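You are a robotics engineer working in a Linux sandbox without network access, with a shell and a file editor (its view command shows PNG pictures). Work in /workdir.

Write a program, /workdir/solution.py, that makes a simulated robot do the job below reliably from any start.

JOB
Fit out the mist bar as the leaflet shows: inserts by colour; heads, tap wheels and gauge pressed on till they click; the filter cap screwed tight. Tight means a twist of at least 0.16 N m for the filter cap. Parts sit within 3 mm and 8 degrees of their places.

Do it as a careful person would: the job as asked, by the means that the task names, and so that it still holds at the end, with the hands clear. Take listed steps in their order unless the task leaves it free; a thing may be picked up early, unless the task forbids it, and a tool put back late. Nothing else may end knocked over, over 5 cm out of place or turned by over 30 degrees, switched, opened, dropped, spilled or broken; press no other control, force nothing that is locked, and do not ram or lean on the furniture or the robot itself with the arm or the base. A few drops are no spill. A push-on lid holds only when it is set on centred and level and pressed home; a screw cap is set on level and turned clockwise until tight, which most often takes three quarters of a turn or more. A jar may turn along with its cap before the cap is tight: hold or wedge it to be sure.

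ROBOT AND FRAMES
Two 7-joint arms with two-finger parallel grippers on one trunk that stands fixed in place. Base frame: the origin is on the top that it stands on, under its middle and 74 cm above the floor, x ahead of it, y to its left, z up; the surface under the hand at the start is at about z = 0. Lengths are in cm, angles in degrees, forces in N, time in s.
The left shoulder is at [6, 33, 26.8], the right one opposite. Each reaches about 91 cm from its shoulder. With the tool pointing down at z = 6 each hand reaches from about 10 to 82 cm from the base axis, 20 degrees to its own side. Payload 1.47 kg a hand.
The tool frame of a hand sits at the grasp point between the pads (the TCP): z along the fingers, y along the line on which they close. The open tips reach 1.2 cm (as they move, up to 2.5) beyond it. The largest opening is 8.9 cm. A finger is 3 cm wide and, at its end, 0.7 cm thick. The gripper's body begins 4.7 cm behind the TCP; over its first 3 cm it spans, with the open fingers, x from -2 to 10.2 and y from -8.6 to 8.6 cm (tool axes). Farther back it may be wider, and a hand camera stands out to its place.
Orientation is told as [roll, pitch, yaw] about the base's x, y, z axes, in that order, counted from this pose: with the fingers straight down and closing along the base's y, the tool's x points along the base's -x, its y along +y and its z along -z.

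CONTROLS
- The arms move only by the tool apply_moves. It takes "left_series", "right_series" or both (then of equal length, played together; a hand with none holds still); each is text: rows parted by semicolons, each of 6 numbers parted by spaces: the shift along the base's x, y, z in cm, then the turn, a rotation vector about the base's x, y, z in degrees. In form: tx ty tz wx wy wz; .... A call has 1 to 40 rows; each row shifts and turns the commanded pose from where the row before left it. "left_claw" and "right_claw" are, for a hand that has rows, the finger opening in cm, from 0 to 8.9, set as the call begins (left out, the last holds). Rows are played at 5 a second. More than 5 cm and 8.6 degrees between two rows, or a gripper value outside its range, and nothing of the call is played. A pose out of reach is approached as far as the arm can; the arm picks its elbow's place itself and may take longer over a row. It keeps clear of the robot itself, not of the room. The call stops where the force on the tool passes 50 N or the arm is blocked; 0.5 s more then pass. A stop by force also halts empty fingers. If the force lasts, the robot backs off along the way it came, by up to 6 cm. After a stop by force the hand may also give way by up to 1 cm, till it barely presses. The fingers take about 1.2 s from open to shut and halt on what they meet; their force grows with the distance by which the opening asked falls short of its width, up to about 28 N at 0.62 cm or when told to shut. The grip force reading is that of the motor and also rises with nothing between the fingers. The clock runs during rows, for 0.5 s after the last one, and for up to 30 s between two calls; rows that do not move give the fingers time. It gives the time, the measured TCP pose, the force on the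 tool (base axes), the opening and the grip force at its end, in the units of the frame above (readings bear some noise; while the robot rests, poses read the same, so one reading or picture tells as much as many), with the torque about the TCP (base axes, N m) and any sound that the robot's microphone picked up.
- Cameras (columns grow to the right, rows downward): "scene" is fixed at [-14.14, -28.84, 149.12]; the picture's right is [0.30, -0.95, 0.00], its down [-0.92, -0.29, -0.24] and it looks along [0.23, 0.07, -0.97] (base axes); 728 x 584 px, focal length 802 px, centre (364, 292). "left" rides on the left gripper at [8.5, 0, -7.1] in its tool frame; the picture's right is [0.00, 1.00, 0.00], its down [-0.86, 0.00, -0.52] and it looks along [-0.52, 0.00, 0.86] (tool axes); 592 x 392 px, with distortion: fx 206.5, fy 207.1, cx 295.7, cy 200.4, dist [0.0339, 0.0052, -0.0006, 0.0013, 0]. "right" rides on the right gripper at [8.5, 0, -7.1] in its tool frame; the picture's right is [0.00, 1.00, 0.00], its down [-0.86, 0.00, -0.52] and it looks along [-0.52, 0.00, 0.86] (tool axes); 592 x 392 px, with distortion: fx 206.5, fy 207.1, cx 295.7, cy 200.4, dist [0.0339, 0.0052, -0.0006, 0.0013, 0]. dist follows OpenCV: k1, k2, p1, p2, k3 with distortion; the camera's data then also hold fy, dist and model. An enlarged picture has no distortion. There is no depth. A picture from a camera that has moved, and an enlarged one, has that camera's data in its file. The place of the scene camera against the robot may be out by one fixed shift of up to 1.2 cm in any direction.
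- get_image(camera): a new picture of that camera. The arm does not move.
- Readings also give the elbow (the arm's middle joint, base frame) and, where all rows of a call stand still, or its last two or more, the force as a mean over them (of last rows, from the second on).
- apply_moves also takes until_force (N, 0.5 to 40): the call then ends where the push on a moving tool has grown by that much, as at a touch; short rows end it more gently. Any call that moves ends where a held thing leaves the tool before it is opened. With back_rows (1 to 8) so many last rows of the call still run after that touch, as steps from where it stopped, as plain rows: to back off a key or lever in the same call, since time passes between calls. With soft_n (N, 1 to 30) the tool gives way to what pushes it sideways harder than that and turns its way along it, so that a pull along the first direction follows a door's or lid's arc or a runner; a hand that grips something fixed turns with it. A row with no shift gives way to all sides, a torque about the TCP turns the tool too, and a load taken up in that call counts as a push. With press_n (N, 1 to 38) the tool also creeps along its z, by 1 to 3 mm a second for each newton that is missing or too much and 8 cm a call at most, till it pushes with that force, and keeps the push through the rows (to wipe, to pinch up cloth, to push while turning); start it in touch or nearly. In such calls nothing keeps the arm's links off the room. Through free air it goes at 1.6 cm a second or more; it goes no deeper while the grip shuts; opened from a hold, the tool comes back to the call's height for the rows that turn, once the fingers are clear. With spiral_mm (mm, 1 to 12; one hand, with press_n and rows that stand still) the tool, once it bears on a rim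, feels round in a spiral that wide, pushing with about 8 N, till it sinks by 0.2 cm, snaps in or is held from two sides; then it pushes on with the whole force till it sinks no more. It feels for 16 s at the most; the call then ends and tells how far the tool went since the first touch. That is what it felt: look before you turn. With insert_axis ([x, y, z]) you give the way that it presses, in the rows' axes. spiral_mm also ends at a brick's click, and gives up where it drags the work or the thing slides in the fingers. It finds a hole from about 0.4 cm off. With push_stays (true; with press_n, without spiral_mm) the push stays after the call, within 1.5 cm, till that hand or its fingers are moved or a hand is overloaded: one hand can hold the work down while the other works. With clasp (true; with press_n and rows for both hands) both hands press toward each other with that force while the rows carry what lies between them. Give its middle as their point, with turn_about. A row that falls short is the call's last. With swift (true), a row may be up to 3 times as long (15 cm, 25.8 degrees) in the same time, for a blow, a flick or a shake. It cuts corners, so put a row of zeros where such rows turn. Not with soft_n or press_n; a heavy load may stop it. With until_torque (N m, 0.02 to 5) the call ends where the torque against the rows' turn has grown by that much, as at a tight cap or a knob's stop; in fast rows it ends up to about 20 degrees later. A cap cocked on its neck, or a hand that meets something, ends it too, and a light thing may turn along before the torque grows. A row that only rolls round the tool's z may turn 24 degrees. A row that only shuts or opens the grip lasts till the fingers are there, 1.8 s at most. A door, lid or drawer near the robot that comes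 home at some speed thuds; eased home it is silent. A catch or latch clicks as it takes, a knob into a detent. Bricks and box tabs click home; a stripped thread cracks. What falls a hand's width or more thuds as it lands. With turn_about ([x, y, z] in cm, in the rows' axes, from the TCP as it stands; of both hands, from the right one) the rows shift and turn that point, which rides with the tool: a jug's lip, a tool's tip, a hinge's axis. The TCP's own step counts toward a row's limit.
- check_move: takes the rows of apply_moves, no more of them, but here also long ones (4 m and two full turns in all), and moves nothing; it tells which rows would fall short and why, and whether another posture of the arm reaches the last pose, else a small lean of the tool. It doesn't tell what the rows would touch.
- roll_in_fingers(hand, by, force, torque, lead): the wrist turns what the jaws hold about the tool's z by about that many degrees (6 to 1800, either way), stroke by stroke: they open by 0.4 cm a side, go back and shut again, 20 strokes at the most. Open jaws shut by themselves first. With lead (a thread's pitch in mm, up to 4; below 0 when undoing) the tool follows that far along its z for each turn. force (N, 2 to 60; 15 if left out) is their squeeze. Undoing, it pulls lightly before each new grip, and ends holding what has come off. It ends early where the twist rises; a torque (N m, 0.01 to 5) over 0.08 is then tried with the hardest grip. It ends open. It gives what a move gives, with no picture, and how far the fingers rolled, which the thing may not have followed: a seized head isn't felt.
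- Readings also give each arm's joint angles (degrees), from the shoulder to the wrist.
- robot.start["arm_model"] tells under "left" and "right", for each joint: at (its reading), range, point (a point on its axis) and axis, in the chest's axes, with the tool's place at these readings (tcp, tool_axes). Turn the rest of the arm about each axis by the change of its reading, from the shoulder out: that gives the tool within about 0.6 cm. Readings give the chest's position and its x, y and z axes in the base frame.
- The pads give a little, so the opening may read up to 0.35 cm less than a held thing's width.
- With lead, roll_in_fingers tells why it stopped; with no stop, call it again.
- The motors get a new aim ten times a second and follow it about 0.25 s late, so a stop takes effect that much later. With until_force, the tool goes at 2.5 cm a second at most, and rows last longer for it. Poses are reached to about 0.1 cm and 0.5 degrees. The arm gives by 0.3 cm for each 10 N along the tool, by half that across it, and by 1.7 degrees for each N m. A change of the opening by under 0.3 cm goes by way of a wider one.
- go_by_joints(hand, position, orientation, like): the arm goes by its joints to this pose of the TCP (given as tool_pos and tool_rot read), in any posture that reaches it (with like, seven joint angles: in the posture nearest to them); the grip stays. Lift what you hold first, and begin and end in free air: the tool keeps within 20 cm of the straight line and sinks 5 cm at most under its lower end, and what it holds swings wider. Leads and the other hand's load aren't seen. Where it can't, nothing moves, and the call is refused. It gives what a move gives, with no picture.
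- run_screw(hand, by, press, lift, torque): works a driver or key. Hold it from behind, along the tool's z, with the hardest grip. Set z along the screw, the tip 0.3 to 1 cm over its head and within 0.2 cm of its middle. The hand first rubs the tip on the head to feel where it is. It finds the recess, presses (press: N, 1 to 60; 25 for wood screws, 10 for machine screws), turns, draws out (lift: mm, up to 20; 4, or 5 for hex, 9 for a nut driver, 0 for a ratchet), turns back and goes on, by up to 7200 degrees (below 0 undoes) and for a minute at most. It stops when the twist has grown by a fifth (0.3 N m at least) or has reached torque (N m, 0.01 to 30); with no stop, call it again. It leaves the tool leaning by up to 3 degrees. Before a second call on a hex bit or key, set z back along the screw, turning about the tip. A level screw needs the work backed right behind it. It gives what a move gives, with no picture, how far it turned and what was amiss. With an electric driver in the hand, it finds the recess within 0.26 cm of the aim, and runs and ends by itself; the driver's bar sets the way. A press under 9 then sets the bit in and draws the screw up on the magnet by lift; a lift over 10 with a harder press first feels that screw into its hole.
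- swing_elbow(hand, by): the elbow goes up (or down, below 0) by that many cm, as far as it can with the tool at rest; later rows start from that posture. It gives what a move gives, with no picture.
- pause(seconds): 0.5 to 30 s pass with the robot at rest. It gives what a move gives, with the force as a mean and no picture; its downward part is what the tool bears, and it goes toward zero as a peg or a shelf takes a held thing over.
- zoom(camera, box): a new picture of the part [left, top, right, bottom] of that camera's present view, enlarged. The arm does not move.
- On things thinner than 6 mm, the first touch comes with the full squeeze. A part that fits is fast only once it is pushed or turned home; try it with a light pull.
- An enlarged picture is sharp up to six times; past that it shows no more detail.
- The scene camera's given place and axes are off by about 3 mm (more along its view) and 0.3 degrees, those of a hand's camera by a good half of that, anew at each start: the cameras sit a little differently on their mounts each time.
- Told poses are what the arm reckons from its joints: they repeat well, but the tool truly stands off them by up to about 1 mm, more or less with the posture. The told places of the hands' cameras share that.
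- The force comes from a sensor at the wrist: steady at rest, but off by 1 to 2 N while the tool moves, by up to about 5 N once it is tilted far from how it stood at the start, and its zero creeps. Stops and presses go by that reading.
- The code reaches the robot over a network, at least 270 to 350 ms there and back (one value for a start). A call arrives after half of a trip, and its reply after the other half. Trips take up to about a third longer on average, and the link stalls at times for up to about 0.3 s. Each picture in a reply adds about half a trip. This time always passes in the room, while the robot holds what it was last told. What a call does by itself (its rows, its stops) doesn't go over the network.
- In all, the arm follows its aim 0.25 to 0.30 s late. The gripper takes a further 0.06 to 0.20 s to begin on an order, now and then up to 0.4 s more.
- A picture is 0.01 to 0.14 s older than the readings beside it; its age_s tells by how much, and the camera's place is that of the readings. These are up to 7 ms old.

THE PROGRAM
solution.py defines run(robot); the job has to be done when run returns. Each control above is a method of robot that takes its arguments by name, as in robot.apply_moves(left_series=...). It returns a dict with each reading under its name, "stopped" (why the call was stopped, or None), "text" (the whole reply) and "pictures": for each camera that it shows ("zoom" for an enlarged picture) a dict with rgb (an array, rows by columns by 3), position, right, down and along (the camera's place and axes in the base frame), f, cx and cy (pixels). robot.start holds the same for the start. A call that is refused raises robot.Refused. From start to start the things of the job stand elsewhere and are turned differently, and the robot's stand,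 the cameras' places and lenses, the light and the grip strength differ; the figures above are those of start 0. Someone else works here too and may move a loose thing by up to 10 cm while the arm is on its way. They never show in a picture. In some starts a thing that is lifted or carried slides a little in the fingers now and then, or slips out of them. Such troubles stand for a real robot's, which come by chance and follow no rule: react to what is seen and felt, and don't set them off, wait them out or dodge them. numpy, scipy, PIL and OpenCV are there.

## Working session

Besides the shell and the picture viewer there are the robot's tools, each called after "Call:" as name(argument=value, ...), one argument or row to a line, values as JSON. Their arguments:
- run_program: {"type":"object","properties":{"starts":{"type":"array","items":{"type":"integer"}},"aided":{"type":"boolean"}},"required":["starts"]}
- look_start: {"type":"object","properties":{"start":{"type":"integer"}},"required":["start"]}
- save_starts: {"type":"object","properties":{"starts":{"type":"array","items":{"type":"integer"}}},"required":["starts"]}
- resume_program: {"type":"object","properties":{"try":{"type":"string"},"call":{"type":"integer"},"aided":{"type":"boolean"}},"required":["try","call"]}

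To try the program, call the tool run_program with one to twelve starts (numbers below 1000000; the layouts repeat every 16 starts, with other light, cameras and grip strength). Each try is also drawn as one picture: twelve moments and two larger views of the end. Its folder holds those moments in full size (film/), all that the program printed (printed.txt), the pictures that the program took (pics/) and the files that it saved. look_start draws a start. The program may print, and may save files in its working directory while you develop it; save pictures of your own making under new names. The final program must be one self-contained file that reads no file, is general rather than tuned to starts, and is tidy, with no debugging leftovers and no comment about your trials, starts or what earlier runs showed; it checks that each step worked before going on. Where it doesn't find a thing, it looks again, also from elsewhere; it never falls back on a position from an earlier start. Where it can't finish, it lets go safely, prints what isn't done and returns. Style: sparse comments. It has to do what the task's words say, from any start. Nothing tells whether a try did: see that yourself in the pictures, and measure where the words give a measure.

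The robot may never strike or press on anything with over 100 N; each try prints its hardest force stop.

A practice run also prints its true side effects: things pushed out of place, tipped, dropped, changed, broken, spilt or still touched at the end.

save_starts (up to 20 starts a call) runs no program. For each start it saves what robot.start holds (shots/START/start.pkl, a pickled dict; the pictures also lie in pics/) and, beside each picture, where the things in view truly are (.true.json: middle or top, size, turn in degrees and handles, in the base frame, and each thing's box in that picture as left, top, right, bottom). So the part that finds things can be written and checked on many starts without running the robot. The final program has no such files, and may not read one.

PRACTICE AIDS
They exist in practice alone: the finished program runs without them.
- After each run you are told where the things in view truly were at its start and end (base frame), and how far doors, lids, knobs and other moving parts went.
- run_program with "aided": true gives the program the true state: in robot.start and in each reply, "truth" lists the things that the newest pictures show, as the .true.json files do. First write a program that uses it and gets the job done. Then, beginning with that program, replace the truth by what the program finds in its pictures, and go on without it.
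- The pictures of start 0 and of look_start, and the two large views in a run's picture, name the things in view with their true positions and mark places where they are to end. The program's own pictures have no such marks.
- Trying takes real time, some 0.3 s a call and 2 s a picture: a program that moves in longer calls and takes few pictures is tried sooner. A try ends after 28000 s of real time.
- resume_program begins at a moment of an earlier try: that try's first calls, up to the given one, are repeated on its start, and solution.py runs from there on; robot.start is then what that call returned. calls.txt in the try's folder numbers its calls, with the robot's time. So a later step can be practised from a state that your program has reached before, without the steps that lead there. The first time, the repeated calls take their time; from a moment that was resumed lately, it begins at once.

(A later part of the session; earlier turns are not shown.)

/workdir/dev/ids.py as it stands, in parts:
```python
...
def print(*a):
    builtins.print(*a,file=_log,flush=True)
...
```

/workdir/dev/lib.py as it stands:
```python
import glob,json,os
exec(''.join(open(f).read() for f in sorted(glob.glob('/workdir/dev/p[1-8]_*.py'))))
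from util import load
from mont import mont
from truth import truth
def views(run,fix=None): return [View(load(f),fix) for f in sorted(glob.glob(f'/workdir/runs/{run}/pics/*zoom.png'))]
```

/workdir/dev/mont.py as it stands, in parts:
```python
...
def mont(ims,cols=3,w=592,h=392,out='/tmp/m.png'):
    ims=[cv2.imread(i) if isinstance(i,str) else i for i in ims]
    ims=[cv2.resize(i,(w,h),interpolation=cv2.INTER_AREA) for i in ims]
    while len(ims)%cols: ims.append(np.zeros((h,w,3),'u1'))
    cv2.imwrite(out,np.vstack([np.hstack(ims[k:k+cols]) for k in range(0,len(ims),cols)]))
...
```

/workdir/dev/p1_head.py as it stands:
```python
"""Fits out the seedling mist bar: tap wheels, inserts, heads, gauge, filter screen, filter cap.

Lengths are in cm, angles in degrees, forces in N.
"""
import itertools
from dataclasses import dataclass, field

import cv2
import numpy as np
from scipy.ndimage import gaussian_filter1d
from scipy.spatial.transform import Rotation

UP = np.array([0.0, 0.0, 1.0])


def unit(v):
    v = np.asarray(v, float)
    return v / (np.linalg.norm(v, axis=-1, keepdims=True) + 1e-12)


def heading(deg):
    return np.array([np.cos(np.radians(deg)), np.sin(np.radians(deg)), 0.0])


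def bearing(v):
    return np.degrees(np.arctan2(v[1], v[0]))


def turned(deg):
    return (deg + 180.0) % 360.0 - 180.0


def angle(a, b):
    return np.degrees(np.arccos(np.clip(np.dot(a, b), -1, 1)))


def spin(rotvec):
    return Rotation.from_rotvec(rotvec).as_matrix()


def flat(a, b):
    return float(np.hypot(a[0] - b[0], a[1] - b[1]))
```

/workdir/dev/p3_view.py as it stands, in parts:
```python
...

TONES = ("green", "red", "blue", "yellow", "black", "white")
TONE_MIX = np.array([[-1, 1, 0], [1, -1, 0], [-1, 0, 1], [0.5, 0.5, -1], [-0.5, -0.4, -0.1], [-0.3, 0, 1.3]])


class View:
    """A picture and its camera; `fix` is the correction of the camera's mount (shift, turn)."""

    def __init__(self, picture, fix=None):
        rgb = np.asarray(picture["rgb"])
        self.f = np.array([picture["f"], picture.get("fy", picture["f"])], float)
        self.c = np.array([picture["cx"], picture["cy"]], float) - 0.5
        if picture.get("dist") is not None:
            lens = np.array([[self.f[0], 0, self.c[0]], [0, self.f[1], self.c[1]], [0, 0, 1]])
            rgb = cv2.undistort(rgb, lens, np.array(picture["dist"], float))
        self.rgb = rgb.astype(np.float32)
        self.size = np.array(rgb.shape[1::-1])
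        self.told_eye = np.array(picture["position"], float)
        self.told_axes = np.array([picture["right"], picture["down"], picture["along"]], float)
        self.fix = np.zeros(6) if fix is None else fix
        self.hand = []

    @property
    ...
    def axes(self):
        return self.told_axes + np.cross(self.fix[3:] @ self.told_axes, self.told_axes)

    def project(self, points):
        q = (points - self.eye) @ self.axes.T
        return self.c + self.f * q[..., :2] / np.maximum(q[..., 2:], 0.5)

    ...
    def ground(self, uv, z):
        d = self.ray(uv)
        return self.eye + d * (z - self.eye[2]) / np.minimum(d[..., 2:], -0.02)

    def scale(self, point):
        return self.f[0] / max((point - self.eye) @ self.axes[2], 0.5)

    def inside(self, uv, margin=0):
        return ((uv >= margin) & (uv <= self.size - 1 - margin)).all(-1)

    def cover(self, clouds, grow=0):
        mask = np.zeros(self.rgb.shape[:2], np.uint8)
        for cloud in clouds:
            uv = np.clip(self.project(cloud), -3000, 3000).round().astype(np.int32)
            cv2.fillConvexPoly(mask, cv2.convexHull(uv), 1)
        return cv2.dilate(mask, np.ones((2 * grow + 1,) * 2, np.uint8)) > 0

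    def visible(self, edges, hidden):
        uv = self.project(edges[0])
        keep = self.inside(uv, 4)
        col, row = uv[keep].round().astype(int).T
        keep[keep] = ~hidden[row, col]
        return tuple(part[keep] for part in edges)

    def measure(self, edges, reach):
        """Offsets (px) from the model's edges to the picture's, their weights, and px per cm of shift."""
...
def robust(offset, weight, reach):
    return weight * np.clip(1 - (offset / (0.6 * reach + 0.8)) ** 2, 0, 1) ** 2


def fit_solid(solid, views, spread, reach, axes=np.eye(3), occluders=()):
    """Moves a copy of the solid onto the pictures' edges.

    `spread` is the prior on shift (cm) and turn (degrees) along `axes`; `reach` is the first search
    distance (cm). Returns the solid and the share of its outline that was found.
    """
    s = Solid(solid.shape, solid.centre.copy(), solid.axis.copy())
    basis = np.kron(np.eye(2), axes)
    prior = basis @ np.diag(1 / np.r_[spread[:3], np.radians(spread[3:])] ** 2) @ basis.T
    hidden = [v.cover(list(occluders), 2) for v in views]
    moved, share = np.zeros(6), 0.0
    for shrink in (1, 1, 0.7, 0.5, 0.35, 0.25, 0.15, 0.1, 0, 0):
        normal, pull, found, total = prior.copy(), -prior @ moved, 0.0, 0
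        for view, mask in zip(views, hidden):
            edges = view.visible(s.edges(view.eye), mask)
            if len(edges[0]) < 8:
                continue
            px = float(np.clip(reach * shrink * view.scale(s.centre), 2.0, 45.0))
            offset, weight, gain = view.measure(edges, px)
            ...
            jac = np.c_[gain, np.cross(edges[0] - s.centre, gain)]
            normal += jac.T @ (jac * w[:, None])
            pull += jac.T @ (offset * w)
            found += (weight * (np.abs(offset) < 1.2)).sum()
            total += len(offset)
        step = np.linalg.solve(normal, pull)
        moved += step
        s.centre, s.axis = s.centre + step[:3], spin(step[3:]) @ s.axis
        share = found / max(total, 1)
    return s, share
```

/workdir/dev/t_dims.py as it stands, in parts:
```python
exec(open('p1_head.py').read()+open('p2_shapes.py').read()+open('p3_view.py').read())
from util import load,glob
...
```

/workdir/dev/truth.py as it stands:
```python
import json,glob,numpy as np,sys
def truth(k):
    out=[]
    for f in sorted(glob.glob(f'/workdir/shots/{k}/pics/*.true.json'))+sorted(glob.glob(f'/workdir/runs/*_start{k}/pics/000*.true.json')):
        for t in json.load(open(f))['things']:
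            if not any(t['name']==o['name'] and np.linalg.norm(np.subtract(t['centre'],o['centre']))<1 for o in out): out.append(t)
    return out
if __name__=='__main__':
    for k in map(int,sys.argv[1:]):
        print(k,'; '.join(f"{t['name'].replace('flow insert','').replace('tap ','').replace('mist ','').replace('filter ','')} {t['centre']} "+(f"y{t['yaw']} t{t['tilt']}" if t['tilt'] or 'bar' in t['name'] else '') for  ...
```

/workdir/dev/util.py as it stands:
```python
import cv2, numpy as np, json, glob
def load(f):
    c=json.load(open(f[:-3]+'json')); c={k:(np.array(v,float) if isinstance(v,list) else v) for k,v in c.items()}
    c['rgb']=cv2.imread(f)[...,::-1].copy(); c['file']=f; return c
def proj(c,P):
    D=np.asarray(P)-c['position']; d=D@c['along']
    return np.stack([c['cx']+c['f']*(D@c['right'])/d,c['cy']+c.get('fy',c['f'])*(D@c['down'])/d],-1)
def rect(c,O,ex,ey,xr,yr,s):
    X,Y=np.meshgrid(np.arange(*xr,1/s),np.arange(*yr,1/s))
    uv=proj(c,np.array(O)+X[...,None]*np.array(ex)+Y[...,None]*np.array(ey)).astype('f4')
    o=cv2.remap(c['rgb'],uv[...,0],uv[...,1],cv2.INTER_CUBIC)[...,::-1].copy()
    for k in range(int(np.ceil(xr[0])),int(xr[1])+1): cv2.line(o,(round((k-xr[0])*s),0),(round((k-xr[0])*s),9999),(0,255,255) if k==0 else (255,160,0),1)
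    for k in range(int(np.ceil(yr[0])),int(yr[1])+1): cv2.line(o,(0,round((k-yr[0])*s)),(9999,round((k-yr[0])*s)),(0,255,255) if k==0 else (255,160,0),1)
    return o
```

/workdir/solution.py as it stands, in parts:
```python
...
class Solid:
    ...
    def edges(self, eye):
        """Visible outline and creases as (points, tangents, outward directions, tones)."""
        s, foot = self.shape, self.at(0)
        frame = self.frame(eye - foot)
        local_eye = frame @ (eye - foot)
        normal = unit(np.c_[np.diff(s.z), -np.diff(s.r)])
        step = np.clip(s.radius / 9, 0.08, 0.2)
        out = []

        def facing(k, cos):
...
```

View /tmp/m.png

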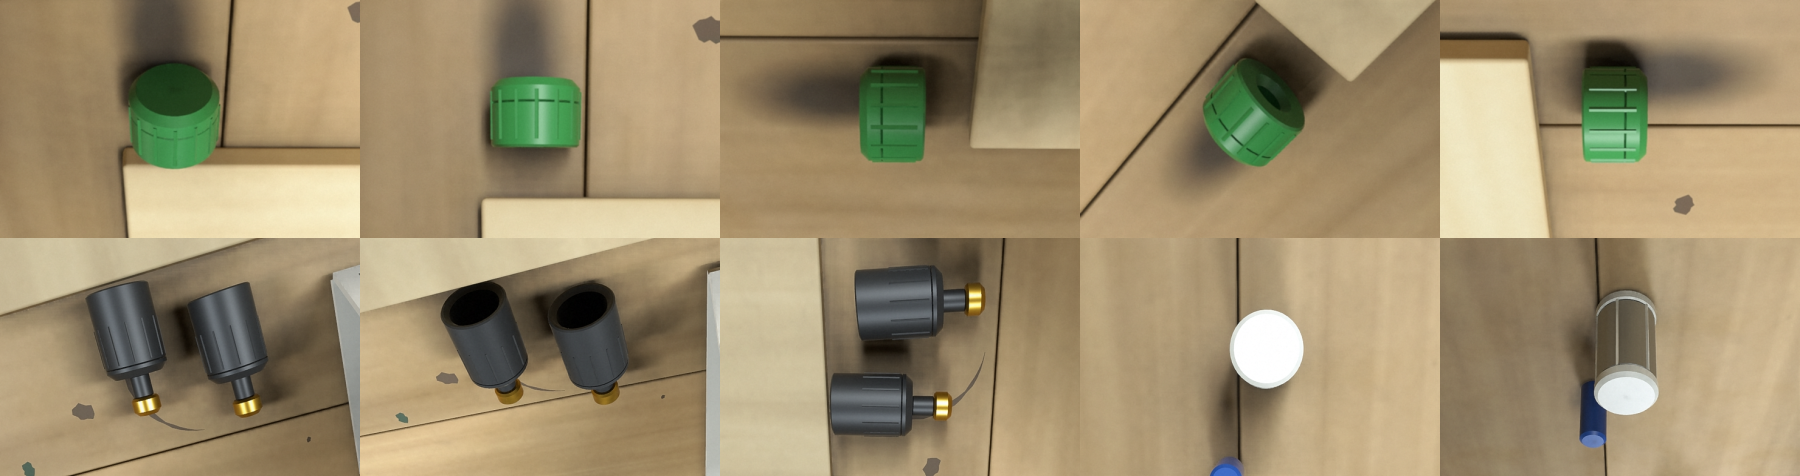

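```bash
cd /workdir/dev; python3 - <<'E'
s=open('p1_head.py').read()
s=s.replace("from dataclasses import dataclass, field\n","from dataclasses import dataclass, field\nfrom functools import cached_property, lru_cache\n")
s=s.replace("from scipy.spatial.transform","from scipy.spatial import ConvexHull\nfrom scipy.spatial.transform")
s+='''

def ramp(x, low, high):
    return np.clip((x - low) / (high - low), 0, 1)


def ring(centre, r, count=16):
    t = np.linspace(0, 2 * np.pi, count, endpoint=False)
    return centre + r * np.c_[np.cos(t), np.sin(t), 0 * t]
'''
open('p1_head.py','w').write(s)
E
cat > p2_shapes.py <<'E'


# ---------------------------------------------------------------- shapes

TONES = ("green", "red", "blue", "yellow", "black", "white")


class Shape:
    """A solid of revolution: rings of (height, radius, tone of the surface up to the next ring)."""

    def __init__(self, tone, rings, band, tips, creases=()):
        self.tone = tone
        self.z, self.r = np.array([r[:2] for r in rings], float).T
        self.tones = [r[2] for r in rings[:-1]]
        self.band = band  # heights between which the pads can hold it
        self.tips = tips  # height of the fingertips in the grip that fits it
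        self.creases = dict(creases)
        self.height, self.radius = self.z.max(), self.r.max()
        self.normals = unit(np.c_[np.diff(self.z), -np.diff(self.r)])

    def exposed(self, points, eye):
        sight = points[:, None] + unit(eye - points)[:, None] * np.arange(0.15, 6, 0.2)[:, None]
        radius = np.interp(sight[..., 2], self.z + 1e-6 * np.arange(len(self.z)), self.r, left=0, right=0)
        return (np.hypot(sight[..., 0], sight[..., 1]) > radius - 0.02).all(1)

    @cached_property
    def skin(self):
        """Patches of the coloured surface as (points, normals scaled by area, tones)."""
        patches = []
        for i, tone in enumerate(self.tones):
            length = np.hypot(self.z[i + 1] - self.z[i], self.r[i + 1] - self.r[i])
            count = int(np.ceil(length / min(0.45, self.radius / 2.5))) if tone else 0
            for f in (np.arange(count) + 0.5) / max(count, 1):
                z, r = np.interp(f, (0, 1), self.z[i:i + 2]), np.interp(f, (0, 1), self.r[i:i + 2])
                patches.append((ring(UP * z, r), ring(UP * self.normals[i, 1], self.normals[i, 0]) * r * length / count,
                                np.full(16, TONES.index(tone))))
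        return tuple(np.concatenate(column) for column in zip(*patches))


def plug(tone, r, h, low, high, tips):
    return Shape(tone, [(0, 0, tone), (0, r - low, tone), (low, r, tone), (h - high, r, tone),
                        (h, r - high, tone), (h, 0, None)], (low, h - high), tips)


INSERTS = ("red", "blue", "yellow")
SHAPES = {
    "wheel": plug("green", 1.2, 1.72, 0.1, 0.2, tips=0.5),
    **{colour: plug(colour, 0.6, 3.0, 0.13, 0.13, tips=1.95) for colour in INSERTS},
    "head": Shape("black", [(0, 0, "black"), (0, 1.35, "black"), (0.05, 1.4, "black"), (3.3, 1.4, "black"),
                            (3.6, 1.1, "black"), (3.6, 0.45, "black"), (4.6, 0.45, "yellow"),
                            (4.6, 0.5, "yellow"), (4.75, 0.65, "yellow"), (5.25, 0.65, "yellow"),
                            (5.4, 0.5, "yellow"), (5.4, 0, None)], (0.1, 3.3), tips=1.6),
    "gauge": Shape("white", [(0, 0, "yellow"), (0, 1.3, "yellow"), (1.4, 1.3, None), (1.4, 1.8, None),
                             (2.55, 1.8, None), (2.7, 1.68, "white"), (2.7, 0, None)], (1.45, 2.55), tips=1.1,
                   creases={5: "white"}),
    "screen": Shape("white", [(0, 0, "white"), (0, 1.1, "white"), (0.1, 1.2, "white"), (0.3, 1.2, None),
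                              (3.9, 1.2, "white"), (4.08, 1.2, "white"), (4.2, 1.08, "white"), (4.2, 0, None)],
                    (0.1, 4.1), tips=3.05, creases={4: "white"}),
    "cap": plug("black", 2.46, 3.2, 0.06, 0.3, tips=1.6),
}


@dataclass(eq=False)
class Solid:
    kind: str
    centre: np.ndarray
    axis: np.ndarray = field(default_factory=UP.copy)
    score: float = 0.0

    @property
    def shape(self):
        return SHAPES[self.kind]

    @property
    def lean(self):
        return angle(self.axis, UP)

    @property
    def depth(self):
        """How far it reaches below its centre."""
        rise = (self.shape.z - self.shape.height / 2) * self.axis[2]
        return float(np.max(self.shape.r * np.hypot(*self.axis[:2]) - rise))

    def at(self, height):
        return self.centre + self.axis * (height - self.shape.height / 2)

    def frame(self, toward):
        u = toward - self.axis * (toward @ self.axis)
        if np.linalg.norm(u) < 1e-6:
            u = np.cross(self.axis, [0.6, 0.8, 0.1])
        return np.array([unit(u), np.cross(self.axis, unit(u)), self.axis])

    @property
    def corners(self):
        local = np.concatenate([ring(UP * z, r) for z, r in zip(self.shape.z[1:-1], self.shape.r[1:-1])])
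        return self.at(0) + local @ self.frame(UP)

    def distance(self, points):
        d = points - self.centre
        along = d @ self.axis
        side = np.linalg.norm(d - along[..., None] * self.axis, axis=-1) - self.shape.radius
        end = np.abs(along) - self.shape.height / 2
        return np.hypot(np.maximum(side, 0), np.maximum(end, 0)) + np.minimum(np.maximum(side, end), 0)

    def skin(self, eye):
        """Visible patches as (points, apparent areas, tones)."""
        frame = self.frame(eye - self.at(0))
        local_eye = frame @ (eye - self.at(0))
        points, normals, tones = self.shape.skin
        areas = (normals * unit(local_eye - points)).sum(1)
        keep = areas > 0
        keep[keep] = self.shape.exposed(points[keep], local_eye)
        return self.at(0) + points[keep] @ frame, areas[keep], tones[keep]

    def edges(self, eye):
        """Visible outline and creases as (points, tangents, outward directions, tones)."""
        s, foot = self.shape, self.at(0)
        frame = self.frame(eye - foot)
        local_eye = frame @ (eye - foot)
        normal, step, out = s.normals, np.clip(s.radius / 9, 0.08, 0.2), []

        def facing(k, cos):
            return normal[k, 0] * (local_eye[0] * cos - s.r[k]) + normal[k, 1] * (local_eye[2] - s.z[k])

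        def add(z, r, t, tangent, outward, tone):
            e = np.c_[np.cos(t), np.sin(t), 0 * t]
            along = np.cross(UP, e) if tangent is None else e * tangent[0] + UP * tangent[1]
            edge = (e * np.reshape(r, (-1, 1)) + UP * np.reshape(z, (-1, 1)), along, e * outward[0] + UP * outward[1])
            if tone:
                out.append((*edge, np.full(len(t), TONES.index(tone))))

        for i in range(1, len(s.z) - 1):
            t = np.linspace(0, 2 * np.pi, int(2 * np.pi * s.r[i] / step), endpoint=False)
            below, above = facing(i - 1, np.cos(t)) > 0, facing(i, np.cos(t)) > 0
            if normal[i - 1, 0] * normal[i, 1] - normal[i - 1, 1] * normal[i, 0] > 1e-6:
                for seen, k in ((below & ~above, i - 1), (above & ~below, i)):
                    add(s.z[i], s.r[i], t[seen], None, normal[i - 1] + normal[i], s.tones[k])
            if i in s.creases:
                add(s.z[i], s.r[i], t[below & above], None, (normal[i, 1], -normal[i, 0]), s.creases[i])
            if normal[i, 0] > 1e-6 and abs(facing(i, 0)) < normal[i, 0] * local_eye[0]:
                side = np.arccos(-facing(i, 0) / (normal[i, 0] * local_eye[0]))
                n = int((s.z[i + 1] - s.z[i]) * unit(local_eye)[0] / step + 0.5)
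                f = np.tile((np.arange(n) + 0.5) / max(n, 1), 2)
                add(s.z[i] + f * (s.z[i + 1] - s.z[i]), s.r[i] + f * (s.r[i + 1] - s.r[i]),
                    np.repeat([side, -side], n), (-normal[i, 1], normal[i, 0]), normal[i], s.tones[i])
        points, tangents, outward, tones = (np.concatenate(column) for column in zip(*out))
        keep = s.exposed(points, local_eye)
        return foot + points[keep] @ frame, tangents[keep] @ frame, outward[keep] @ frame, tones[keep]


def standing(kind, foot):
    return Solid(kind, foot + UP * SHAPES[kind].height / 2)


class Block:
    """A convex obstacle."""

    def __init__(self, *corners):
        self.corners = np.vstack(corners)
        self.centre = self.corners.mean(0)
        self.faces = np.unique(ConvexHull(self.corners).equations.round(6), axis=0)

    def distance(self, points):
        return (points @ self.faces[:, :3].T + self.faces[:, 3]).max(-1)


def pillar(foot, r, height):
    return Block(ring(foot - UP, r), ring(foot + UP * height, r))


def circle(centre, r, tone, sign=1):
    e = ring(0, 1, int(20 + 16 * r))
    return centre + r * e, np.cross(UP, e), sign * e, np.full(len(e), TONES.index(tone))
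E
python3 - <<'E'
s=open('p3_view.py').read()
s=s.replace('TONES = ("green", "red", "blue", "yellow", "black", "white")\n','')
s=s.replace("        self.hand = []\n","        self.hand, self.fixtures = [], []\n")
s=s.replace('''    def cover(self, clouds, grow=0):
        mask = np.zeros(self.rgb.shape[:2], np.uint8)
        for cloud in clouds:
            uv = np.clip(self.project(cloud), -3000, 3000).round().astype(np.int32)
            cv2.fillConvexPoly(mask, cv2.convexHull(uv), 1)
        return cv2.dilate(mask, np.ones((2 * grow + 1,) * 2, np.uint8)) > 0
''','''    def pixels(self, uv):
        col, row = np.moveaxis(np.clip(uv.round().astype(int), 0, self.size - 1), -1, 0)
        return row, col

    def cover(self, things, grow=2):
        mask = np.zeros(self.rgb.shape[:2], np.uint8)
        for thing in things:
            corners = thing.corners
            ahead = (corners - self.eye) @ self.axes[2]
            if ahead.max() > 2:
                near, far = np.nonzero((ahead[:, None] < 2) & (ahead > 2))
                cut = ((2 - ahead[near]) / (ahead[far] - ahead[near]))[:, None]
                corners = np.vstack([corners[ahead > 2], corners[near] * (1 - cut) + corners[far] * cut])
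                cv2.fillConvexPoly(mask, cv2.convexHull(self.project(corners).round().astype(np.int32)), 1)
        return cv2.dilate(mask, np.ones((2 * grow + 1,) * 2, np.uint8)) > 0

    @cached_property
    def logs(self):
        return np.log(cv2.GaussianBlur(self.rgb, (0, 0), 0.8) + 10)

    @cached_property
    def wood(self):
        logs = self.logs[::3, ::3].reshape(-1, 3)
        warm = (logs[:, 0] - logs[:, 2] > 0.33) & (logs[:, 1] > np.percentile(logs[:, 1], 85) - 0.7)
        return np.median(logs[warm] if warm.any() else logs, axis=0)

    @cached_property
    def masked(self):
        return self.cover(self.fixtures + self.hand)

    @cached_property
    def plain_tones(self):
        return tone_maps(self.logs - self.wood)

    @cached_property
    def tones(self):
        """How much each pixel looks like each tone, against the surface around it."""
        shrink = max(1.0, 0.45 * self.scale(self.ground(self.size / 2, 0)))
        filled = np.where(self.masked[..., None], self.wood, self.logs).astype(np.float32)
        small = cv2.resize(filled, None, fx=1 / shrink, fy=1 / shrink, interpolation=cv2.INTER_AREA)
        around = cv2.medianBlur((small * 45).clip(0, 255).astype(np.uint8), 29).astype(np.float32) / 45
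        return tone_maps(self.logs - cv2.resize(around, tuple(map(int, self.size))))
''')
s=s.replace('''        keep = self.inside(uv, 4)
        col, row = uv[keep].round().astype(int).T
        keep[keep] = ~hidden[row, col]
        return tuple(part[keep] for part in edges)''','''        keep = self.inside(uv, 4) & ~hidden[self.pixels(uv)]
        return tuple(column[keep] for column in edges)''')
s=s.replace('''

class View:''','''

def tone_maps(contrast):
    r, g, b = np.moveaxis(contrast, -1, 0)
    green = ramp(g - r, 0.3, 0.5) * ramp(g - b, -0.4, -0.2)
    blue = ramp(b - r, 0.75, 1.05) * ramp(b - g, 0.35, 0.55)
    red = ramp(r - g, 0.2, 0.4)
    yellow = ramp((r + g) / 2 - b, 0.25, 0.5) * ramp(g, -0.8, -0.5) * (1 - red) * (1 - green)
    neutral = (1 - green) * (1 - blue)
    black = ramp(-r, 0.35, 0.7) * np.maximum(ramp(b - r, 0.1, 0.3), ramp(-r, 1.1, 1.4)) * neutral
    white = ramp(b, 0.12, 0.35) * ramp(b - r, 0.1, 0.25) * ramp(r, -0.4, -0.2) * neutral
    return np.stack([green, red, blue, yellow, black, white]).astype(np.float32)


class View:''')
s=s.replace("s = Solid(solid.shape, solid.centre.copy(), solid.axis.copy())","s = Solid(solid.kind, solid.centre, solid.axis)")
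s=s.replace("hidden = [v.cover(list(occluders), 2) for v in views]","hidden = [v.cover(occluders) for v in views]")
s=s.replace("moved, share = np.zeros(6), 0.0","moved = np.zeros(6)")
s=s.replace("""        share = found / max(total, 1)
    return s, share""","""        s.score = found / max(total, 1)
    return s""")
s=s.replace("distance (cm). Returns the solid and the share of its outline that was found.","distance (cm). The copy's score is the share of its outline that was found.")
open('p3_view.py','w').write(s)
E
git mv 2>/dev/null; mv p4_arm.py p5_arm.py
cat > p4_scene.py <<'E'


# ---------------------------------------------------------------- finding things

LEVELS = (0.0, 0.9)  # the table and the boards on it
PITCH, BAR_TOP, SOCKET_TOP, STEM_TOP, NECK_TOP = 4.4, 3.0, 4.5, 4.15, 5.6
STEM_ROW, GAUGE_STEM, NECK = -4.4, (-2.1, 13.8), (-2.1, 19.2)
SHEET_WIDTH, SHEET_HEIGHT, SHEET_DEPTH = 42.0, 26.3, 15.2


class Bar:
    """The origin lies under the middle socket; y runs along the sockets toward the filter."""

    def __init__(self, origin, yaw, colours):
        self.origin, self.yaw, self.colours = origin, yaw, colours

    def at(self, x, y, z=0.0):
        return self.origin + x * heading(self.yaw) + y * heading(self.yaw + 90) + z * UP

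    def box(self, xs, ys, top):
        return Block([self.at(*corner) for corner in itertools.product(xs, ys, (-1, top))])

    def blocks(self):
        return [self.box((-7.5, 3.1), (-12.9, 23.5), 0.6), self.box((-6.9, 2.7), (-12.0, 22.4), BAR_TOP),
                self.box((0, 4.3), (18.2, 20.2), 2.6), self.box((-1, 1), (-9.8, 9.8), SOCKET_TOP),
                self.box((-4.8, -4.0), (-9.2, 9.2), STEM_TOP), pillar(self.at(*GAUGE_STEM), 0.5, STEM_TOP),
                pillar(self.at(*NECK), 2.05, NECK_TOP)]

    def edges(self):
        neck = self.at(*NECK, NECK_TOP)
        circles = [circle(neck, 1.84, "red"), circle(neck, 1.51, "red", -1)]
        for k, colour in enumerate(self.colours):
            circles += [circle(self.at(0, (k - 2) * PITCH, BAR_TOP), 1.74, colour),
                        circle(self.at(0, (k - 2) * PITCH, SOCKET_TOP - 0.03), 0.645, "black")]
        return tuple(np.concatenate(column) for column in zip(*circles))


def fit_bar(bar, views, spread, reach, occluders=(), fix=None):
    """Returns the bar moved onto the pictures' edges and the share of them found.

    With `fix`, the correction of the camera's mount that the views share, that is refined too.
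    """
    bar = Bar(bar.origin, bar.yaw, bar.colours)
    mount = [0.2] * 3 + [np.radians(0.25)] * 3 if fix is not None else [1e-5] * 6
    prior = np.diag(1 / np.r_[spread, spread, spread / 12, mount] ** 2)
    hidden = [v.cover(list(occluders) + v.hand) for v in views]
    moved = np.r_[np.zeros(3), np.zeros(6) if fix is None else fix]
    for shrink in (1, 1, 0.7, 0.5, 0.3, 0.2, 0, 0):
        normal, pull, found, total = prior.copy(), -prior @ moved, 0.0, 0
        for view, mask in zip(views, hidden):
            edges = view.visible(bar.edges(), mask)
            if len(edges[0]) < 12:
                continue
            px = float(np.clip(reach * shrink * view.scale(edges[0].mean(0)), 2.0, 30.0))
            offset, weight, gain = view.measure(edges, px)
            w = robust(offset, weight, px) / (max(len(offset), 100) * (0.1 + 0.02 * px) ** 2)
            jac = np.c_[gain[:, :2], np.cross(edges[0] - bar.origin, gain)[:, 2], -gain @ view.told_axes.T,
                        -np.cross(edges[0] - view.eye, gain) @ view.told_axes.T]
            normal += jac.T @ (jac * w[:, None])
            pull += jac.T @ (offset * w)
            found += (weight * (np.abs(offset) < 1.2)).sum()
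            total += len(offset)
        step = np.linalg.solve(normal, pull)
        moved += step
        bar.origin, bar.yaw = bar.origin + np.r_[step[:2], 0], bar.yaw + np.degrees(step[2])
        if fix is not None:
            fix += step[3:]
    return bar, found / max(total, 30)


def outlines(likeness):
    return cv2.findContours((likeness > 0.5).astype(np.uint8), cv2.RETR_EXTERNAL, cv2.CHAIN_APPROX_NONE)[0]


def mean_seen(views, points, value):
    """The mean of value(view, row, col) over the views that show each point; nan where none does."""
    total, count = 0.0, 0.0
    for view in views:
        uv = view.project(points)
        seen = view.inside(uv)
        total, count = total + seen * value(view, *view.pixels(uv)), count + seen
    return np.where(count > 0, total / np.maximum(count, 1), np.nan)


def find_bar(views):
    """Looks for five coloured discs in a row."""
    discs = []
    for view, colour in itertools.product(views, INSERTS):
        for outline in outlines(view.plain_tones[TONES.index(colour)]):
            if len(outline) > 30 and view.inside(outline[:, 0], 1).all():
                hull = view.ground(cv2.convexHull(outline)[:, 0], BAR_TOP)[:, :2].astype(np.float32)
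                centre, radius = cv2.minEnclosingCircle(hull)
                if 1.45 < radius < 2.0 and cv2.contourArea(hull) > 5:
                    discs.append((np.r_[centre, 0], colour))
    spots = np.array([spot for spot, _ in discs])
    best, least = None, 0.8
    for a, b in itertools.permutations(spots, 2):
        if abs(flat(a, b) - 4 * PITCH) < 0.8:
            misses = np.linalg.norm(np.linspace(a, b, 5)[:, None] - spots, axis=-1)
            bar = Bar((a + b) / 2, bearing(b - a) - 90, [discs[i][1] for i in misses.argmin(1)])
            stems = np.array([bar.at(STEM_ROW, y, BAR_TOP) for y in np.arange(-10, 22, 0.5)])
            metal = mean_seen(views, stems, greyness)
            if misses.min(1).max() < least and np.nansum(metal) > 0.5 * len(stems):
                best, least = bar, misses.min(1).max()
    return best


def greyness(view, row, col):
    contrast = view.logs[row, col] - view.wood
    return ramp(contrast[..., 2] - contrast[..., 0], 0.15, 0.35)


def find_leaflet(views, bar):
    """The leaning sheet behind the bar, by the step from wood to paper along its foot and sides."""
    def step(points, inward):
        inner, outer = (mean_seen(views, points + s * inward, greyness) for s in (1, -1))
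        return np.nan_to_num(inner - outer).mean(-1)

    middle, rise = bar.at(0, 0), np.array([SHEET_DEPTH, 0, SHEET_HEIGHT]) / SHEET_HEIGHT
    gaps, across = np.arange(4, 26, 0.2), np.arange(-14, 14.1)[:, None]
    feet = []
    for yaw in bar.yaw + np.arange(-16, 16.1):
        line = middle + gaps[:, None, None] * heading(yaw) + across * heading(yaw + 90) + 0.3 * UP
        scores = step(line, 0.35 * heading(yaw)) + step(line, 0.7 * heading(yaw))
        feet.append((scores.max() / 2, yaw, gaps[scores.argmax()]))
    score, yaw, gap = max(feet)
    if score < 0.3:
        return []
    back, side = heading(yaw), heading(yaw + 90)
    shifts, heights = np.arange(-15, 15, 0.2), np.arange(1, 9, 0.5)[:, None]
    slope = middle + gap * back + shifts[:, None, None] * side + heights * (rise[0] * back + UP)
    scores = sum(step(slope + s * SHEET_WIDTH / 2 * side, -s * 0.5 * side) for s in (1, -1))
    foot = middle + (gap - 0.2) * back + shifts[scores.argmax()] * side
    section = (-UP, 0.4 * UP, SHEET_DEPTH * back + SHEET_HEIGHT * UP, (SHEET_DEPTH + 1) * back - UP)
    return [Block([foot + s * (SHEET_WIDTH / 2 + 0.2) * side + p for s in (1, -1) for p in section])]


def find_cloth(views):
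    """The heap of yellow cloth, as a mound."""
    heaps = []
    for view in views:
        for outline in outlines(cv2.blur(view.plain_tones[TONES.index("yellow")], (5, 5))):
            rim = view.ground(cv2.convexHull(outline)[:, 0], 1.5)[:, :2].astype(np.float32)
            if len(rim) > 5 and cv2.contourArea(outline) > 60 * view.scale(np.r_[rim.mean(0), 0]) ** 2:
                heaps.append((view.inside(outline[:, 0], 2).mean(), cv2.contourArea(outline), rim))
    if not heaps:
        return []
    rim = max(heaps, key=lambda heap: heap[:2])[2]
    rim = np.c_[rim, np.zeros(len(rim))]
    return [Block(rim - UP, rim + 3 * UP, 0.5 * (rim + rim.mean(0)) + 10 * UP)]


def match(solid, views, span):
    """Slides the solid over its support to where its colours fit best, and scores that."""
    shifts = np.array([(x, y, 0) for x, y in itertools.product(np.linspace(-span, span, 7), repeat=2)])
    around, main, scores = ring(0, 1)[:, :2], TONES.index(solid.shape.tone), []
    for view in views:
        centre = view.project(solid.centre)
        if not view.inside(centre, solid.shape.radius * view.scale(solid.centre)):
            continue
        points, areas, tones = solid.skin(view.eye)
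        if not (tones == main).any():
            scores.append(np.zeros(len(shifts)))
            continue
        uv, slide = view.project(points), (view.project(solid.centre + shifts) - centre)[:, None]
        row, col = view.pixels(uv + slide)
        filled = view.tones[tones, row, col] @ areas / areas.sum()
        clear = 1 - ramp(view.masked[row, col] @ areas / areas.sum(), 0.6, 0.9)
        body = uv[tones == main]
        row, col = view.pixels(body[(body @ around.T).argmax(0)] + around * (0.3 * view.scale(solid.centre) + 1) + slide)
        spill = (view.tones[main, row, col] * ~view.masked[row, col]).mean(1)
        scores.append((filled - spill) * clear)
    if not scores:
        return Solid(solid.kind, solid.centre, solid.axis, -1.0)
    scores = np.sort(scores, axis=0)
    total = (scores[1:] if len(scores) > 2 else scores).mean(0)
    return Solid(solid.kind, solid.centre + shifts[total.argmax()], solid.axis, float(total.max()))


def stances(kind, view, uv, level):
    """The ways in which a part could rest on that level so that it shows at that pixel."""
    turns = range(0, 360 if kind in ("head", "gauge") else 180, 20)
    for axis in [UP] + [heading(turn) for turn in turns]:
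        solid = Solid(kind, np.zeros(3), axis)
        solid.centre = view.ground(uv, level + solid.depth)
        points, areas, tones = solid.skin(view.eye)
        areas = areas * (tones == TONES.index(solid.shape.tone))
        if areas.any():
            shown = areas @ points / areas.sum()
            solid.centre = solid.centre + view.ground(uv, shown[2]) - shown
            yield solid


def spots(view, kind):
    """Pixels at the middle of patches of the part's colour."""
    shape = SHAPES[kind]
    size = shape.radius * view.scale(view.ground(view.size / 2, 2))
    likeness = view.tones[TONES.index(shape.tone)] * ~view.masked
    smooth = cv2.GaussianBlur(likeness, (0, 0), 0.6 * size)
    window = np.ones((2 * int(size) + 1,) * 2, np.uint8)
    peaks = (smooth >= cv2.dilate(smooth, window)) & (smooth > 0.33)
    peaks &= cv2.blur(likeness, (int(7 * size + 10),) * 2) < 0.55
    return cv2.connectedComponentsWithStats(peaks.astype(np.uint8))[3][1:]


def overlap(a, b):
    return min(a.distance(b.centre), b.distance(a.centre)) < 0.3


def find_parts(views, kinds, levels=LEVELS):
    """All that looks like a loose part, the most convincing first."""
    found = []
    for kind, view in itertools.product(kinds, views):
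        for uv in spots(view, kind):
            rough = view.ground(uv, 2.0)
            if not 0 < rough[0] < 80 or any(p.kind == kind and p.score > 0.6 and p.distance(rough) < 0.4 for p in found):
                continue
            guesses = [match(s, views, 0.9) for s in stances(kind, view, uv, levels[0])]
            best = max(guesses, key=lambda s: s.score + 0.05 * s.axis[2])
            if best.score > 0.15:
                sight = unit(view.eye - best.centre)
                raised = [Solid(kind, best.centre + sight / sight[2] * (z - levels[0]), best.axis) for z in levels]
                found.append(max((match(s, views, 0.4) for s in raised), key=lambda s: s.score))
    kept = []
    for part in sorted(found, key=lambda s: -s.score):
        free = all(block.distance(part.centre) > 0 for block in views[0].fixtures)
        if part.score > 0.3 and free and not any(overlap(part, other) for other in kept):
            kept.append(part)
    return kept
E
cat > t_det.py <<'E'
from lib import *
import sys,time,re
NAMES={'tap wheel':'wheel','mist head':'head','pressure gauge':'gauge','filter screen':'screen','filter cap':'cap'}
def kind(t): return NAMES.get(t['name'],t['name'].split()[0])
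KIT={"wheel": 5, "red": 2, "blue": 2, "yellow": 1, "head": 5, "gauge": 1, "screen": 1, "cap": 1}
def scene(run,idx=(0,1,2,3,6,7,8,9)):
    A=views(run); V=[A[i] for i in idx]
    bar=find_bar(V); bar,q=fit_bar(bar,V,1.0,.6)
    F=bar.blocks()+find_leaflet(V,bar)+find_cloth(V)+[pillar(np.array([6,s*33,0.]),r,h) for s in (1,-1) for r,h in ((6.5,1),(5,25))]
    for v in A: v.fixtures=F
    return A,V,bar,F
if __name__=='__main__':
  for run in sys.argv[1:]:
    t0=time.time(); k=int(run.split('start')[1])%16
    A,V,bar,F=scene(run); t1=time.time()
    P=find_parts(V,SHAPES); T=[t for t in truth(k) if 'bar' not in t['name']]
    print(run,bar.origin.round(2),round(bar.yaw,1),''.join(c[0] for c in bar.colours),[f.centre.round(1).tolist() for f in F[7:-4]],round(t1-t0,1),round(time.time()-t1,1))
    out=[];lo=1;err=0
    for kd in KIT:
        Q=[p for p in P if p.kind==kd]
        if len(Q)<KIT[kd]: out.append(f'MISSING {kd}')
        for i,p in enumerate(Q):
            t=min([t for t in T if kind(t)==kd],key=lambda t:flat(t['centre'],p.centre),default=None); d=flat(t['centre'],p.centre) if t else 99
            if d<2 and i<KIT[kd]:
                lo=min(lo,p.score); err=max(err,d)
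                if abs(t['tilt']-p.lean)>20 or abs(t['centre'][2]-p.centre[2])>.6 or p.score<.6: out.append(f'({kd} {p.centre.round(1)} lean {p.lean:.0f}/{t["tilt"]} z{t["centre"][2]} {p.score:.2f})')
            else: out.append(f'{"extra" if i>=KIT[kd] else "?"} {kd} {p.centre.round(0)} l{p.lean:.0f} {p.score:.2f}')
    print(f'   low {lo:.2f} err {err:.2f}','; '.join(out))
    ims=[]
    for v in V:
        c=np.einsum('khw,kc->hwc',v.tones,np.array([[0,255,0],[0,0,255],[255,0,0],[0,255,255],[255,0,255],[255,255,255]],'f4')).clip(0,255)
        ims.append((c*(1-.6*v.masked[...,None])*.8+.25*v.rgb[...,::-1]).clip(0,255).astype('u1'))
    mont(ims,4,460,305)
E
python3 t_det.py 010_start{7,6,5,4,3,2,1,0}
```

```text
010_start7 [44.3  -0.58  0.  ] -4.1 rbybr [[59.6, 1.3, 6.2], [37.9, -47.9, 4.0]] 0.6 2.4
   low 0.52 err 0.43 (wheel [13.7 41.   1.2] lean 90/0 z0.9 0.94); (wheel [21.9 45.5  0.9] lean 0/26 z1.3 0.92); ? wheel [38. 52.  1.] l0 0.77; (blue [ 31.6 -25.9   1.5] lean 0/0 z2.4 0.58); extra yellow [ 41. -42.   1.] l90 0.54; extra yellow [ 30. -44.   1.] l90 0.54; extra yellow [ 30. -48.   2.] l90 0.49; extra yellow [ 39. -41.   1.] l90 0.48; extra yellow [ 30. -46.   2.] l90 0.48; extra yellow [ 32. -50.   1.] l90 0.42; extra yellow [ 37. -41.   1.] l90 0.38; extra yellow [ 32. -40.   1.] l90 0.38; extra yellow [ 45. -44.   2.] l90 0.37; extra yellow [ 48. -50.   1.] l90 0.36; extra yellow [ 14. -28.   1.] l90 0.34; extra yellow [ 34. -42.   1.] l90 0.31; (head [20.7  0.4  2.7] lean 0/0 z2.7 0.57); (head [ 44.3 -20.5   2.7] lean 0/0 z3.6 0.56); (head [ 41.5 -32.7   3.6] lean 0/0 z3.6 0.52); ? gauge [18. 30.  1.] l0 0.99; extra screen [ 49. -59.   1.] l90 0.56; extra screen [48. 45.  2.] l0 0.32; ? cap [27.  8.  2.] l0 0.89
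010_start6 [ 41.38 -15.27   0.  ] -0.0 rbybr [[59.6, -13.5, 6.2], [40.2, -62.3, 4.0]] 0.7 2.8
   low 0.49 err 0.40 ? wheel [51. 21.  1.] l90 0.93; (wheel [46.9 32.   1.2] lean 90/28 z1.3 0.90); (wheel [27.7 13.9  2.1] lean 90/0 z1.8 0.88); (blue [ 23.2 -13.6   1.5] lean 0/0 z1.5 0.55); (blue [ 26.3 -43.3   2.4] lean 0/0 z2.4 0.49); extra yellow [ 41. -57.   1.] l90 0.53; extra yellow [ 30. -59.   2.] l90 0.50; extra yellow [ 30. -58.   1.] l90 0.50; extra yellow [ 38. -56.   1.] l90 0.49; extra yellow [ 48. -65.   1.] l90 0.49; extra yellow [ 30. -61.   1.] l90 0.47; extra yellow [ 30. -63.   1.] l90 0.45; extra yellow [ 47. -68.   2.] l90 0.45; extra yellow [ 35. -68.   2.] l0 0.45; extra yellow [ 38. -68.   1.] l90 0.33; extra yellow [ 18. -29.   1.] l90 0.32; extra yellow [ 32. -55.   1.] l0 0.30; (head [ 19.7 -27.5   2.7] lean 0/0 z2.7 0.59); (head [ 23.4 -17.6   2.7] lean 0/0 z2.7 0.58); (head [ 29.7 -17.1   2.7] lean 0/0 z2.7 0.58); (head [ 34.4 -34.2   3.6] lean 0/0 z3.6 0.52); (head [ 42.  -47.6   2.7] lean 0/0 z3.6 0.50); MISSING gauge; extra screen [11. 21.  2.] l0 0.93; extra screen [ 47. -73.   3.] l0 0.70; extra screen [49. 29.  2.] l0 0.54; extra screen [16. 50.  2.] l0 0.31; ? cap [26.  5.  2.] l90 0.90
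010_start5 [ 44.29 -13.94   0.  ] 5.6 rbybr [[59.5, -14.8, 6.2], [39.0, -62.3, 4.0]] 0.6 2.8
   low 0.45 err 0.47 ? wheel [16. 17.  1.] l90 0.95; ? wheel [18. 11.  1.] l90 0.93; (wheel [32.9 42.2  1.2] lean 90/0 z0.9 0.87); (blue [ 30.4 -35.4   2.4] lean 0/0 z2.4 0.45); extra yellow [ 30. -59.   1.] l90 0.51; extra yellow [ 47. -68.   1.] l90 0.47; extra yellow [ 41. -56.   1.] l90 0.45; extra yellow [ 39. -56.   1.] l90 0.45; extra yellow [ 35. -68.   2.] l0 0.44; extra yellow [ 38. -56.   1.] l90 0.44; extra yellow [ 48. -65.   1.] l90 0.41; extra yellow [ 48. -65.   2.] l90 0.39; extra yellow [ 30. -61.   1.] l90 0.38; extra yellow [ 32. -55.   2.] l0 0.38; extra yellow [ 30. -63.   1.] l90 0.37; extra yellow [ 15. -37.   1.] l90 0.34; extra yellow [ 57. -43.   1.] l90 0.34; extra yellow [ 24. -48.   2.] l0 0.32; (head [ 17.1 -36.7   2.7] lean 0/0 z2.7 0.58); (head [ 54.6 -42.    2.7] lean 0/0 z2.7 0.57); (head [ 39.5 -51.6   3.6] lean 0/0 z3.6 0.54); (head [ 46.5 -32.    2.7] lean 0/0 z3.6 0.47); ? gauge [38. 21.  2.] l0 0.91; extra screen [ 47. -73.   2.] l0 0.70; extra screen [ 41. -75.   1.] l90 0.51; extra screen [50. 32.  1.] l90 0.43; extra screen [47. 32.  2.] l0 0.41; extra screen [47. 30.  2.] l0 0.38; extra screen [16. 50.  2.] l0 0.34; extra screen [47. 15.  3.] l0 0.32; extra screen [54. 50.  2.] l0 0.30; (cap [55.3 14.2  2.5] lean 90/0 z1.6 0.82)
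010_start4 [43.41 14.54  0.  ] 4.4 rbybr [[59.9, 15.0, 6.2], [39.4, -32.8, 4.0]] 0.6 2.3
   low 0.51 err 0.41 (wheel [ 8.3 59.4  1.2] lean 90/0 z0.9 0.95); (wheel [54.9 42.6  1.2] lean 90/0 z0.9 0.87); (wheel [50.2 57.1  2.1] lean 90/0 z1.8 0.84); ? wheel [39. 71.  1.] l90 0.70; extra red [ 37. -28.   1.] l0 0.34; (blue [28.5 -6.7  2.4] lean 0/0 z2.4 0.51); extra yellow [42. -7.  2.] l0 0.63; extra yellow [ 39. -26.   1.] l90 0.62; extra yellow [ 41. -27.   1.] l90 0.59; extra yellow [ 37. -26.   1.] l90 0.53; extra yellow [ 30. -31.   1.] l90 0.51; extra yellow [ 30. -31.   2.] l90 0.50; extra yellow [ 30. -29.   1.] l90 0.49; extra yellow [ 30. -29.   1.] l90 0.48; extra yellow [ 48. -36.   1.] l90 0.46; extra yellow [ 30. -33.   1.] l90 0.46; extra yellow [ 32. -36.   1.] l0 0.44; extra yellow [ 47. -39.   2.] l90 0.42; extra yellow [ 43. -28.   2.] l0 0.42; extra yellow [ 35. -27.   2.] l90 0.41; extra yellow [ 31. -25.   1.] l0 0.36; extra yellow [ 47. -38.   1.] l90 0.35; extra yellow [ 35. -38.   1.] l90 0.32; MISSING head; (head [ 32.1 -19.9   2.7] lean 0/0 z3.6 0.63); (head [ 48.9 -20.7   2.7] lean 0/0 z3.6 0.61); (head [20.6 10.2  2.7] lean 0/0 z2.7 0.58); ? gauge [49. 47.  2.] l0 0.92; extra screen [ 48. -44.   1.] l90 0.55; extra screen [ 41. -46.   1.] l90 0.38; ? cap [17. 46.  2.] l90 0.86
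010_start3 [4.162e+01 4.000e-02 0.000e+00] 0.2 rbybr [[60.1, -1.1, 6.2], [38.5, -47.6, 4.0]] 0.6 2.1
   low 0.58 err 0.59 ? wheel [18. 27.  1.] l90 0.94; (wheel [57.  26.6  1.2] lean 90/0 z0.9 0.87); (wheel [49.6 42.9  1.2] lean 90/0 z1.8 0.87); (blue [ 32.8 -15.5   1.5] lean 0/0 z1.5 0.58); extra yellow [29. -3.  2.] l0 0.67; extra yellow [24.  5.  2.] l0 0.63; extra yellow [ 30. -48.   1.] l90 0.51; extra yellow [ 30. -49.   1.] l90 0.51; extra yellow [ 41. -42.   1.] l90 0.50; extra yellow [ 38. -41.   1.] l90 0.47; extra yellow [ 30. -46.   1.] l90 0.47; extra yellow [ 30. -46.   2.] l90 0.47; extra yellow [ 48. -50.   2.] l90 0.45; extra yellow [ 48. -50.   1.] l90 0.45; extra yellow [ 30. -44.   1.] l90 0.44; extra yellow [ 31. -50.   1.] l90 0.40; extra yellow [ 45. -44.   1.] l90 0.39; extra yellow [20. 10.  1.] l90 0.35; MISSING head; (head [ 27.8 -18.9   3.6] lean 0/0 z3.6 0.59); (head [21.6 10.8  3.6] lean 0/0 z2.7 0.59); ? gauge [38. 53.  1.] l0 0.91; extra screen [ 48. -60.   1.] l90 0.60; ? cap [26. 44.  2.] l90 0.85
010_start2 [44.38  2.82  0.  ] 0.9 rbybr [[59.6, 4.6, 6.2], [39.4, -43.2, 4.0]] 0.6 2.0
   low 0.45 err 0.59 (wheel [17.2 46.3  1.2] lean 90/0 z0.9 0.92); (wheel [22.3 26.4  1.2] lean 90/0 z0.9 0.92); (wheel [29.5 57.5  1.2] lean 90/0 z0.9 0.88); (wheel [37.  47.3  2.1] lean 90/0 z1.8 0.70); (wheel [36.3 40.   0.9] lean 0/0 z1.8 0.45); ? red [  8. -12.   2.] l0 0.97; (blue [ 29.6 -18.8   2.4] lean 0/0 z2.4 0.52); ? yellow [18. -8.  2.] l0 0.96; extra yellow [ 38. -51.   1.] l90 0.59; extra yellow [ 48. -45.   1.] l90 0.49; extra yellow [ 48. -48.   2.] l90 0.47; extra yellow [ 45. -51.   2.] l90 0.39; extra yellow [ 17. -28.   2.] l90 0.35; extra yellow [ 44. -50.   2.] l0 0.34; ? head [ 19. -29.   3.] l0 0.61; (head [ 33.4 -12.6   3.6] lean 0/0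 z3.6 0.56); (head [21.8  2.2  2.7] lean 0/0 z2.7 0.56); (head [ 37.1 -29.    3.6] lean 0/0 z3.6 0.55); (head [ 46.8 -20.6   3.6] lean 0/0 z3.6 0.49); extra screen [48. 50.  2.] l0 0.52; extra screen [ 49. -54.   1.] l90 0.49; extra screen [48. 34.  3.] l0 0.34
010_start1 [40.51 14.15  0.  ] 2.8 rbybr [[59.3, 15.2, 6.2], [38.8, -32.7, 4.0]] 0.6 2.0
   low 0.50 err 0.40 (wheel [27.4 26.1  1.2] lean 90/0 z0.9 0.93); (wheel [49.  43.5  1.2] lean 90/0 z1.8 0.91); ? wheel [17. 27.  1.] l0 0.89; (red [24.  -9.6  1.5] lean 0/0 z2.4 0.94); extra red [ 37. -28.   2.] l0 0.32; (blue [33.3 -5.2  2.4] lean 0/0 z2.4 0.52); extra yellow [ 30. -31.   2.] l90 0.65; extra yellow [ 30. -32.   1.] l90 0.61; extra yellow [ 30. -28.   2.] l90 0.56; extra yellow [ 30. -29.   1.] l90 0.53; extra yellow [ 41. -26.   1.] l90 0.48; extra yellow [10. -9.  2.] l0 0.45; extra yellow [ 40. -26.   1.] l90 0.42; extra yellow [ 43. -28.   2.] l0 0.35; extra yellow [ 48. -35.   1.] l90 0.33; extra yellow [ 36. -26.   2.] l90 0.32; extra yellow [ 48. -35.   2.] l90 0.31; extra yellow [ 33. -36.   1.] l0 0.30; (head [ 48.5 -21.4   3.6] lean 0/0 z3.6 0.54); (head [ 40.2 -18.3   3.6] lean 0/0 z3.6 0.50); ? gauge [32. 50.  2.] l0 0.87; extra screen [ 49. -44.   1.] l90 0.56; extra screen [ 37. -21.   2.] l0 0.31; ? cap [22. 38.  2.] l90 0.86
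010_start0 [ 39.77 -14.32   0.  ] -7.1 rbybr [[59.6, -13.9, 6.2], [38.8, -61.5, 4.0]] 0.6 2.9
   low 0.49 err 0.44 MISSING wheel; (wheel [24.9 -8.9  1.2] lean 90/0 z0.9 0.94); (wheel [11.8  3.   1.2] lean 90/0 z0.9 0.92); (red [ 36.1 -46.1   1.5] lean 0/0 z2.4 0.88); (blue [ 35.7 -37.1   1.5] lean 0/0 z2.4 0.49); ? yellow [ 21. -20.   1.] l0 0.96; extra yellow [ 30. -58.   1.] l90 0.65; extra yellow [ 35. -68.   2.] l0 0.60; extra yellow [ 30. -61.   2.] l90 0.60; extra yellow [ 30. -63.   1.] l90 0.59; extra yellow [ 41. -56.   1.] l90 0.53; extra yellow [ 39. -68.   1.] l90 0.51; extra yellow [ 38. -56.   1.] l90 0.48; extra yellow [ 37. -56.   1.] l90 0.39; extra yellow [ 48. -65.   1.] l90 0.39; extra yellow [ 18. -15.   1.] l90 0.36; extra yellow [ 39. -70.   2.] l0 0.32; extra yellow [ 46. -68.   2.] l90 0.32; ? head [54. 21.  2.] l90 0.81; (head [ 19.5 -15.4   2.7] lean 0/0 z2.7 0.58); (head [ 46.5 -32.8   3.6] lean 0/0 z3.6 0.50); extra head [ 30. -46.   3.] l0 0.50; ? gauge [18. 14.  1.] l0 0.99; extra screen [ 48. -73.   2.] l0 0.72; extra screen [49. 16.  2.] l0 0.64; extra screen [49. 32.  2.] l0 0.60; extra screen [49. 30.  2.] l0 0.54; extra screen [25. 31.  2.] l90 0.49; extra screen [16. 50.  2.] l0 0.35; MISSING cap
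```

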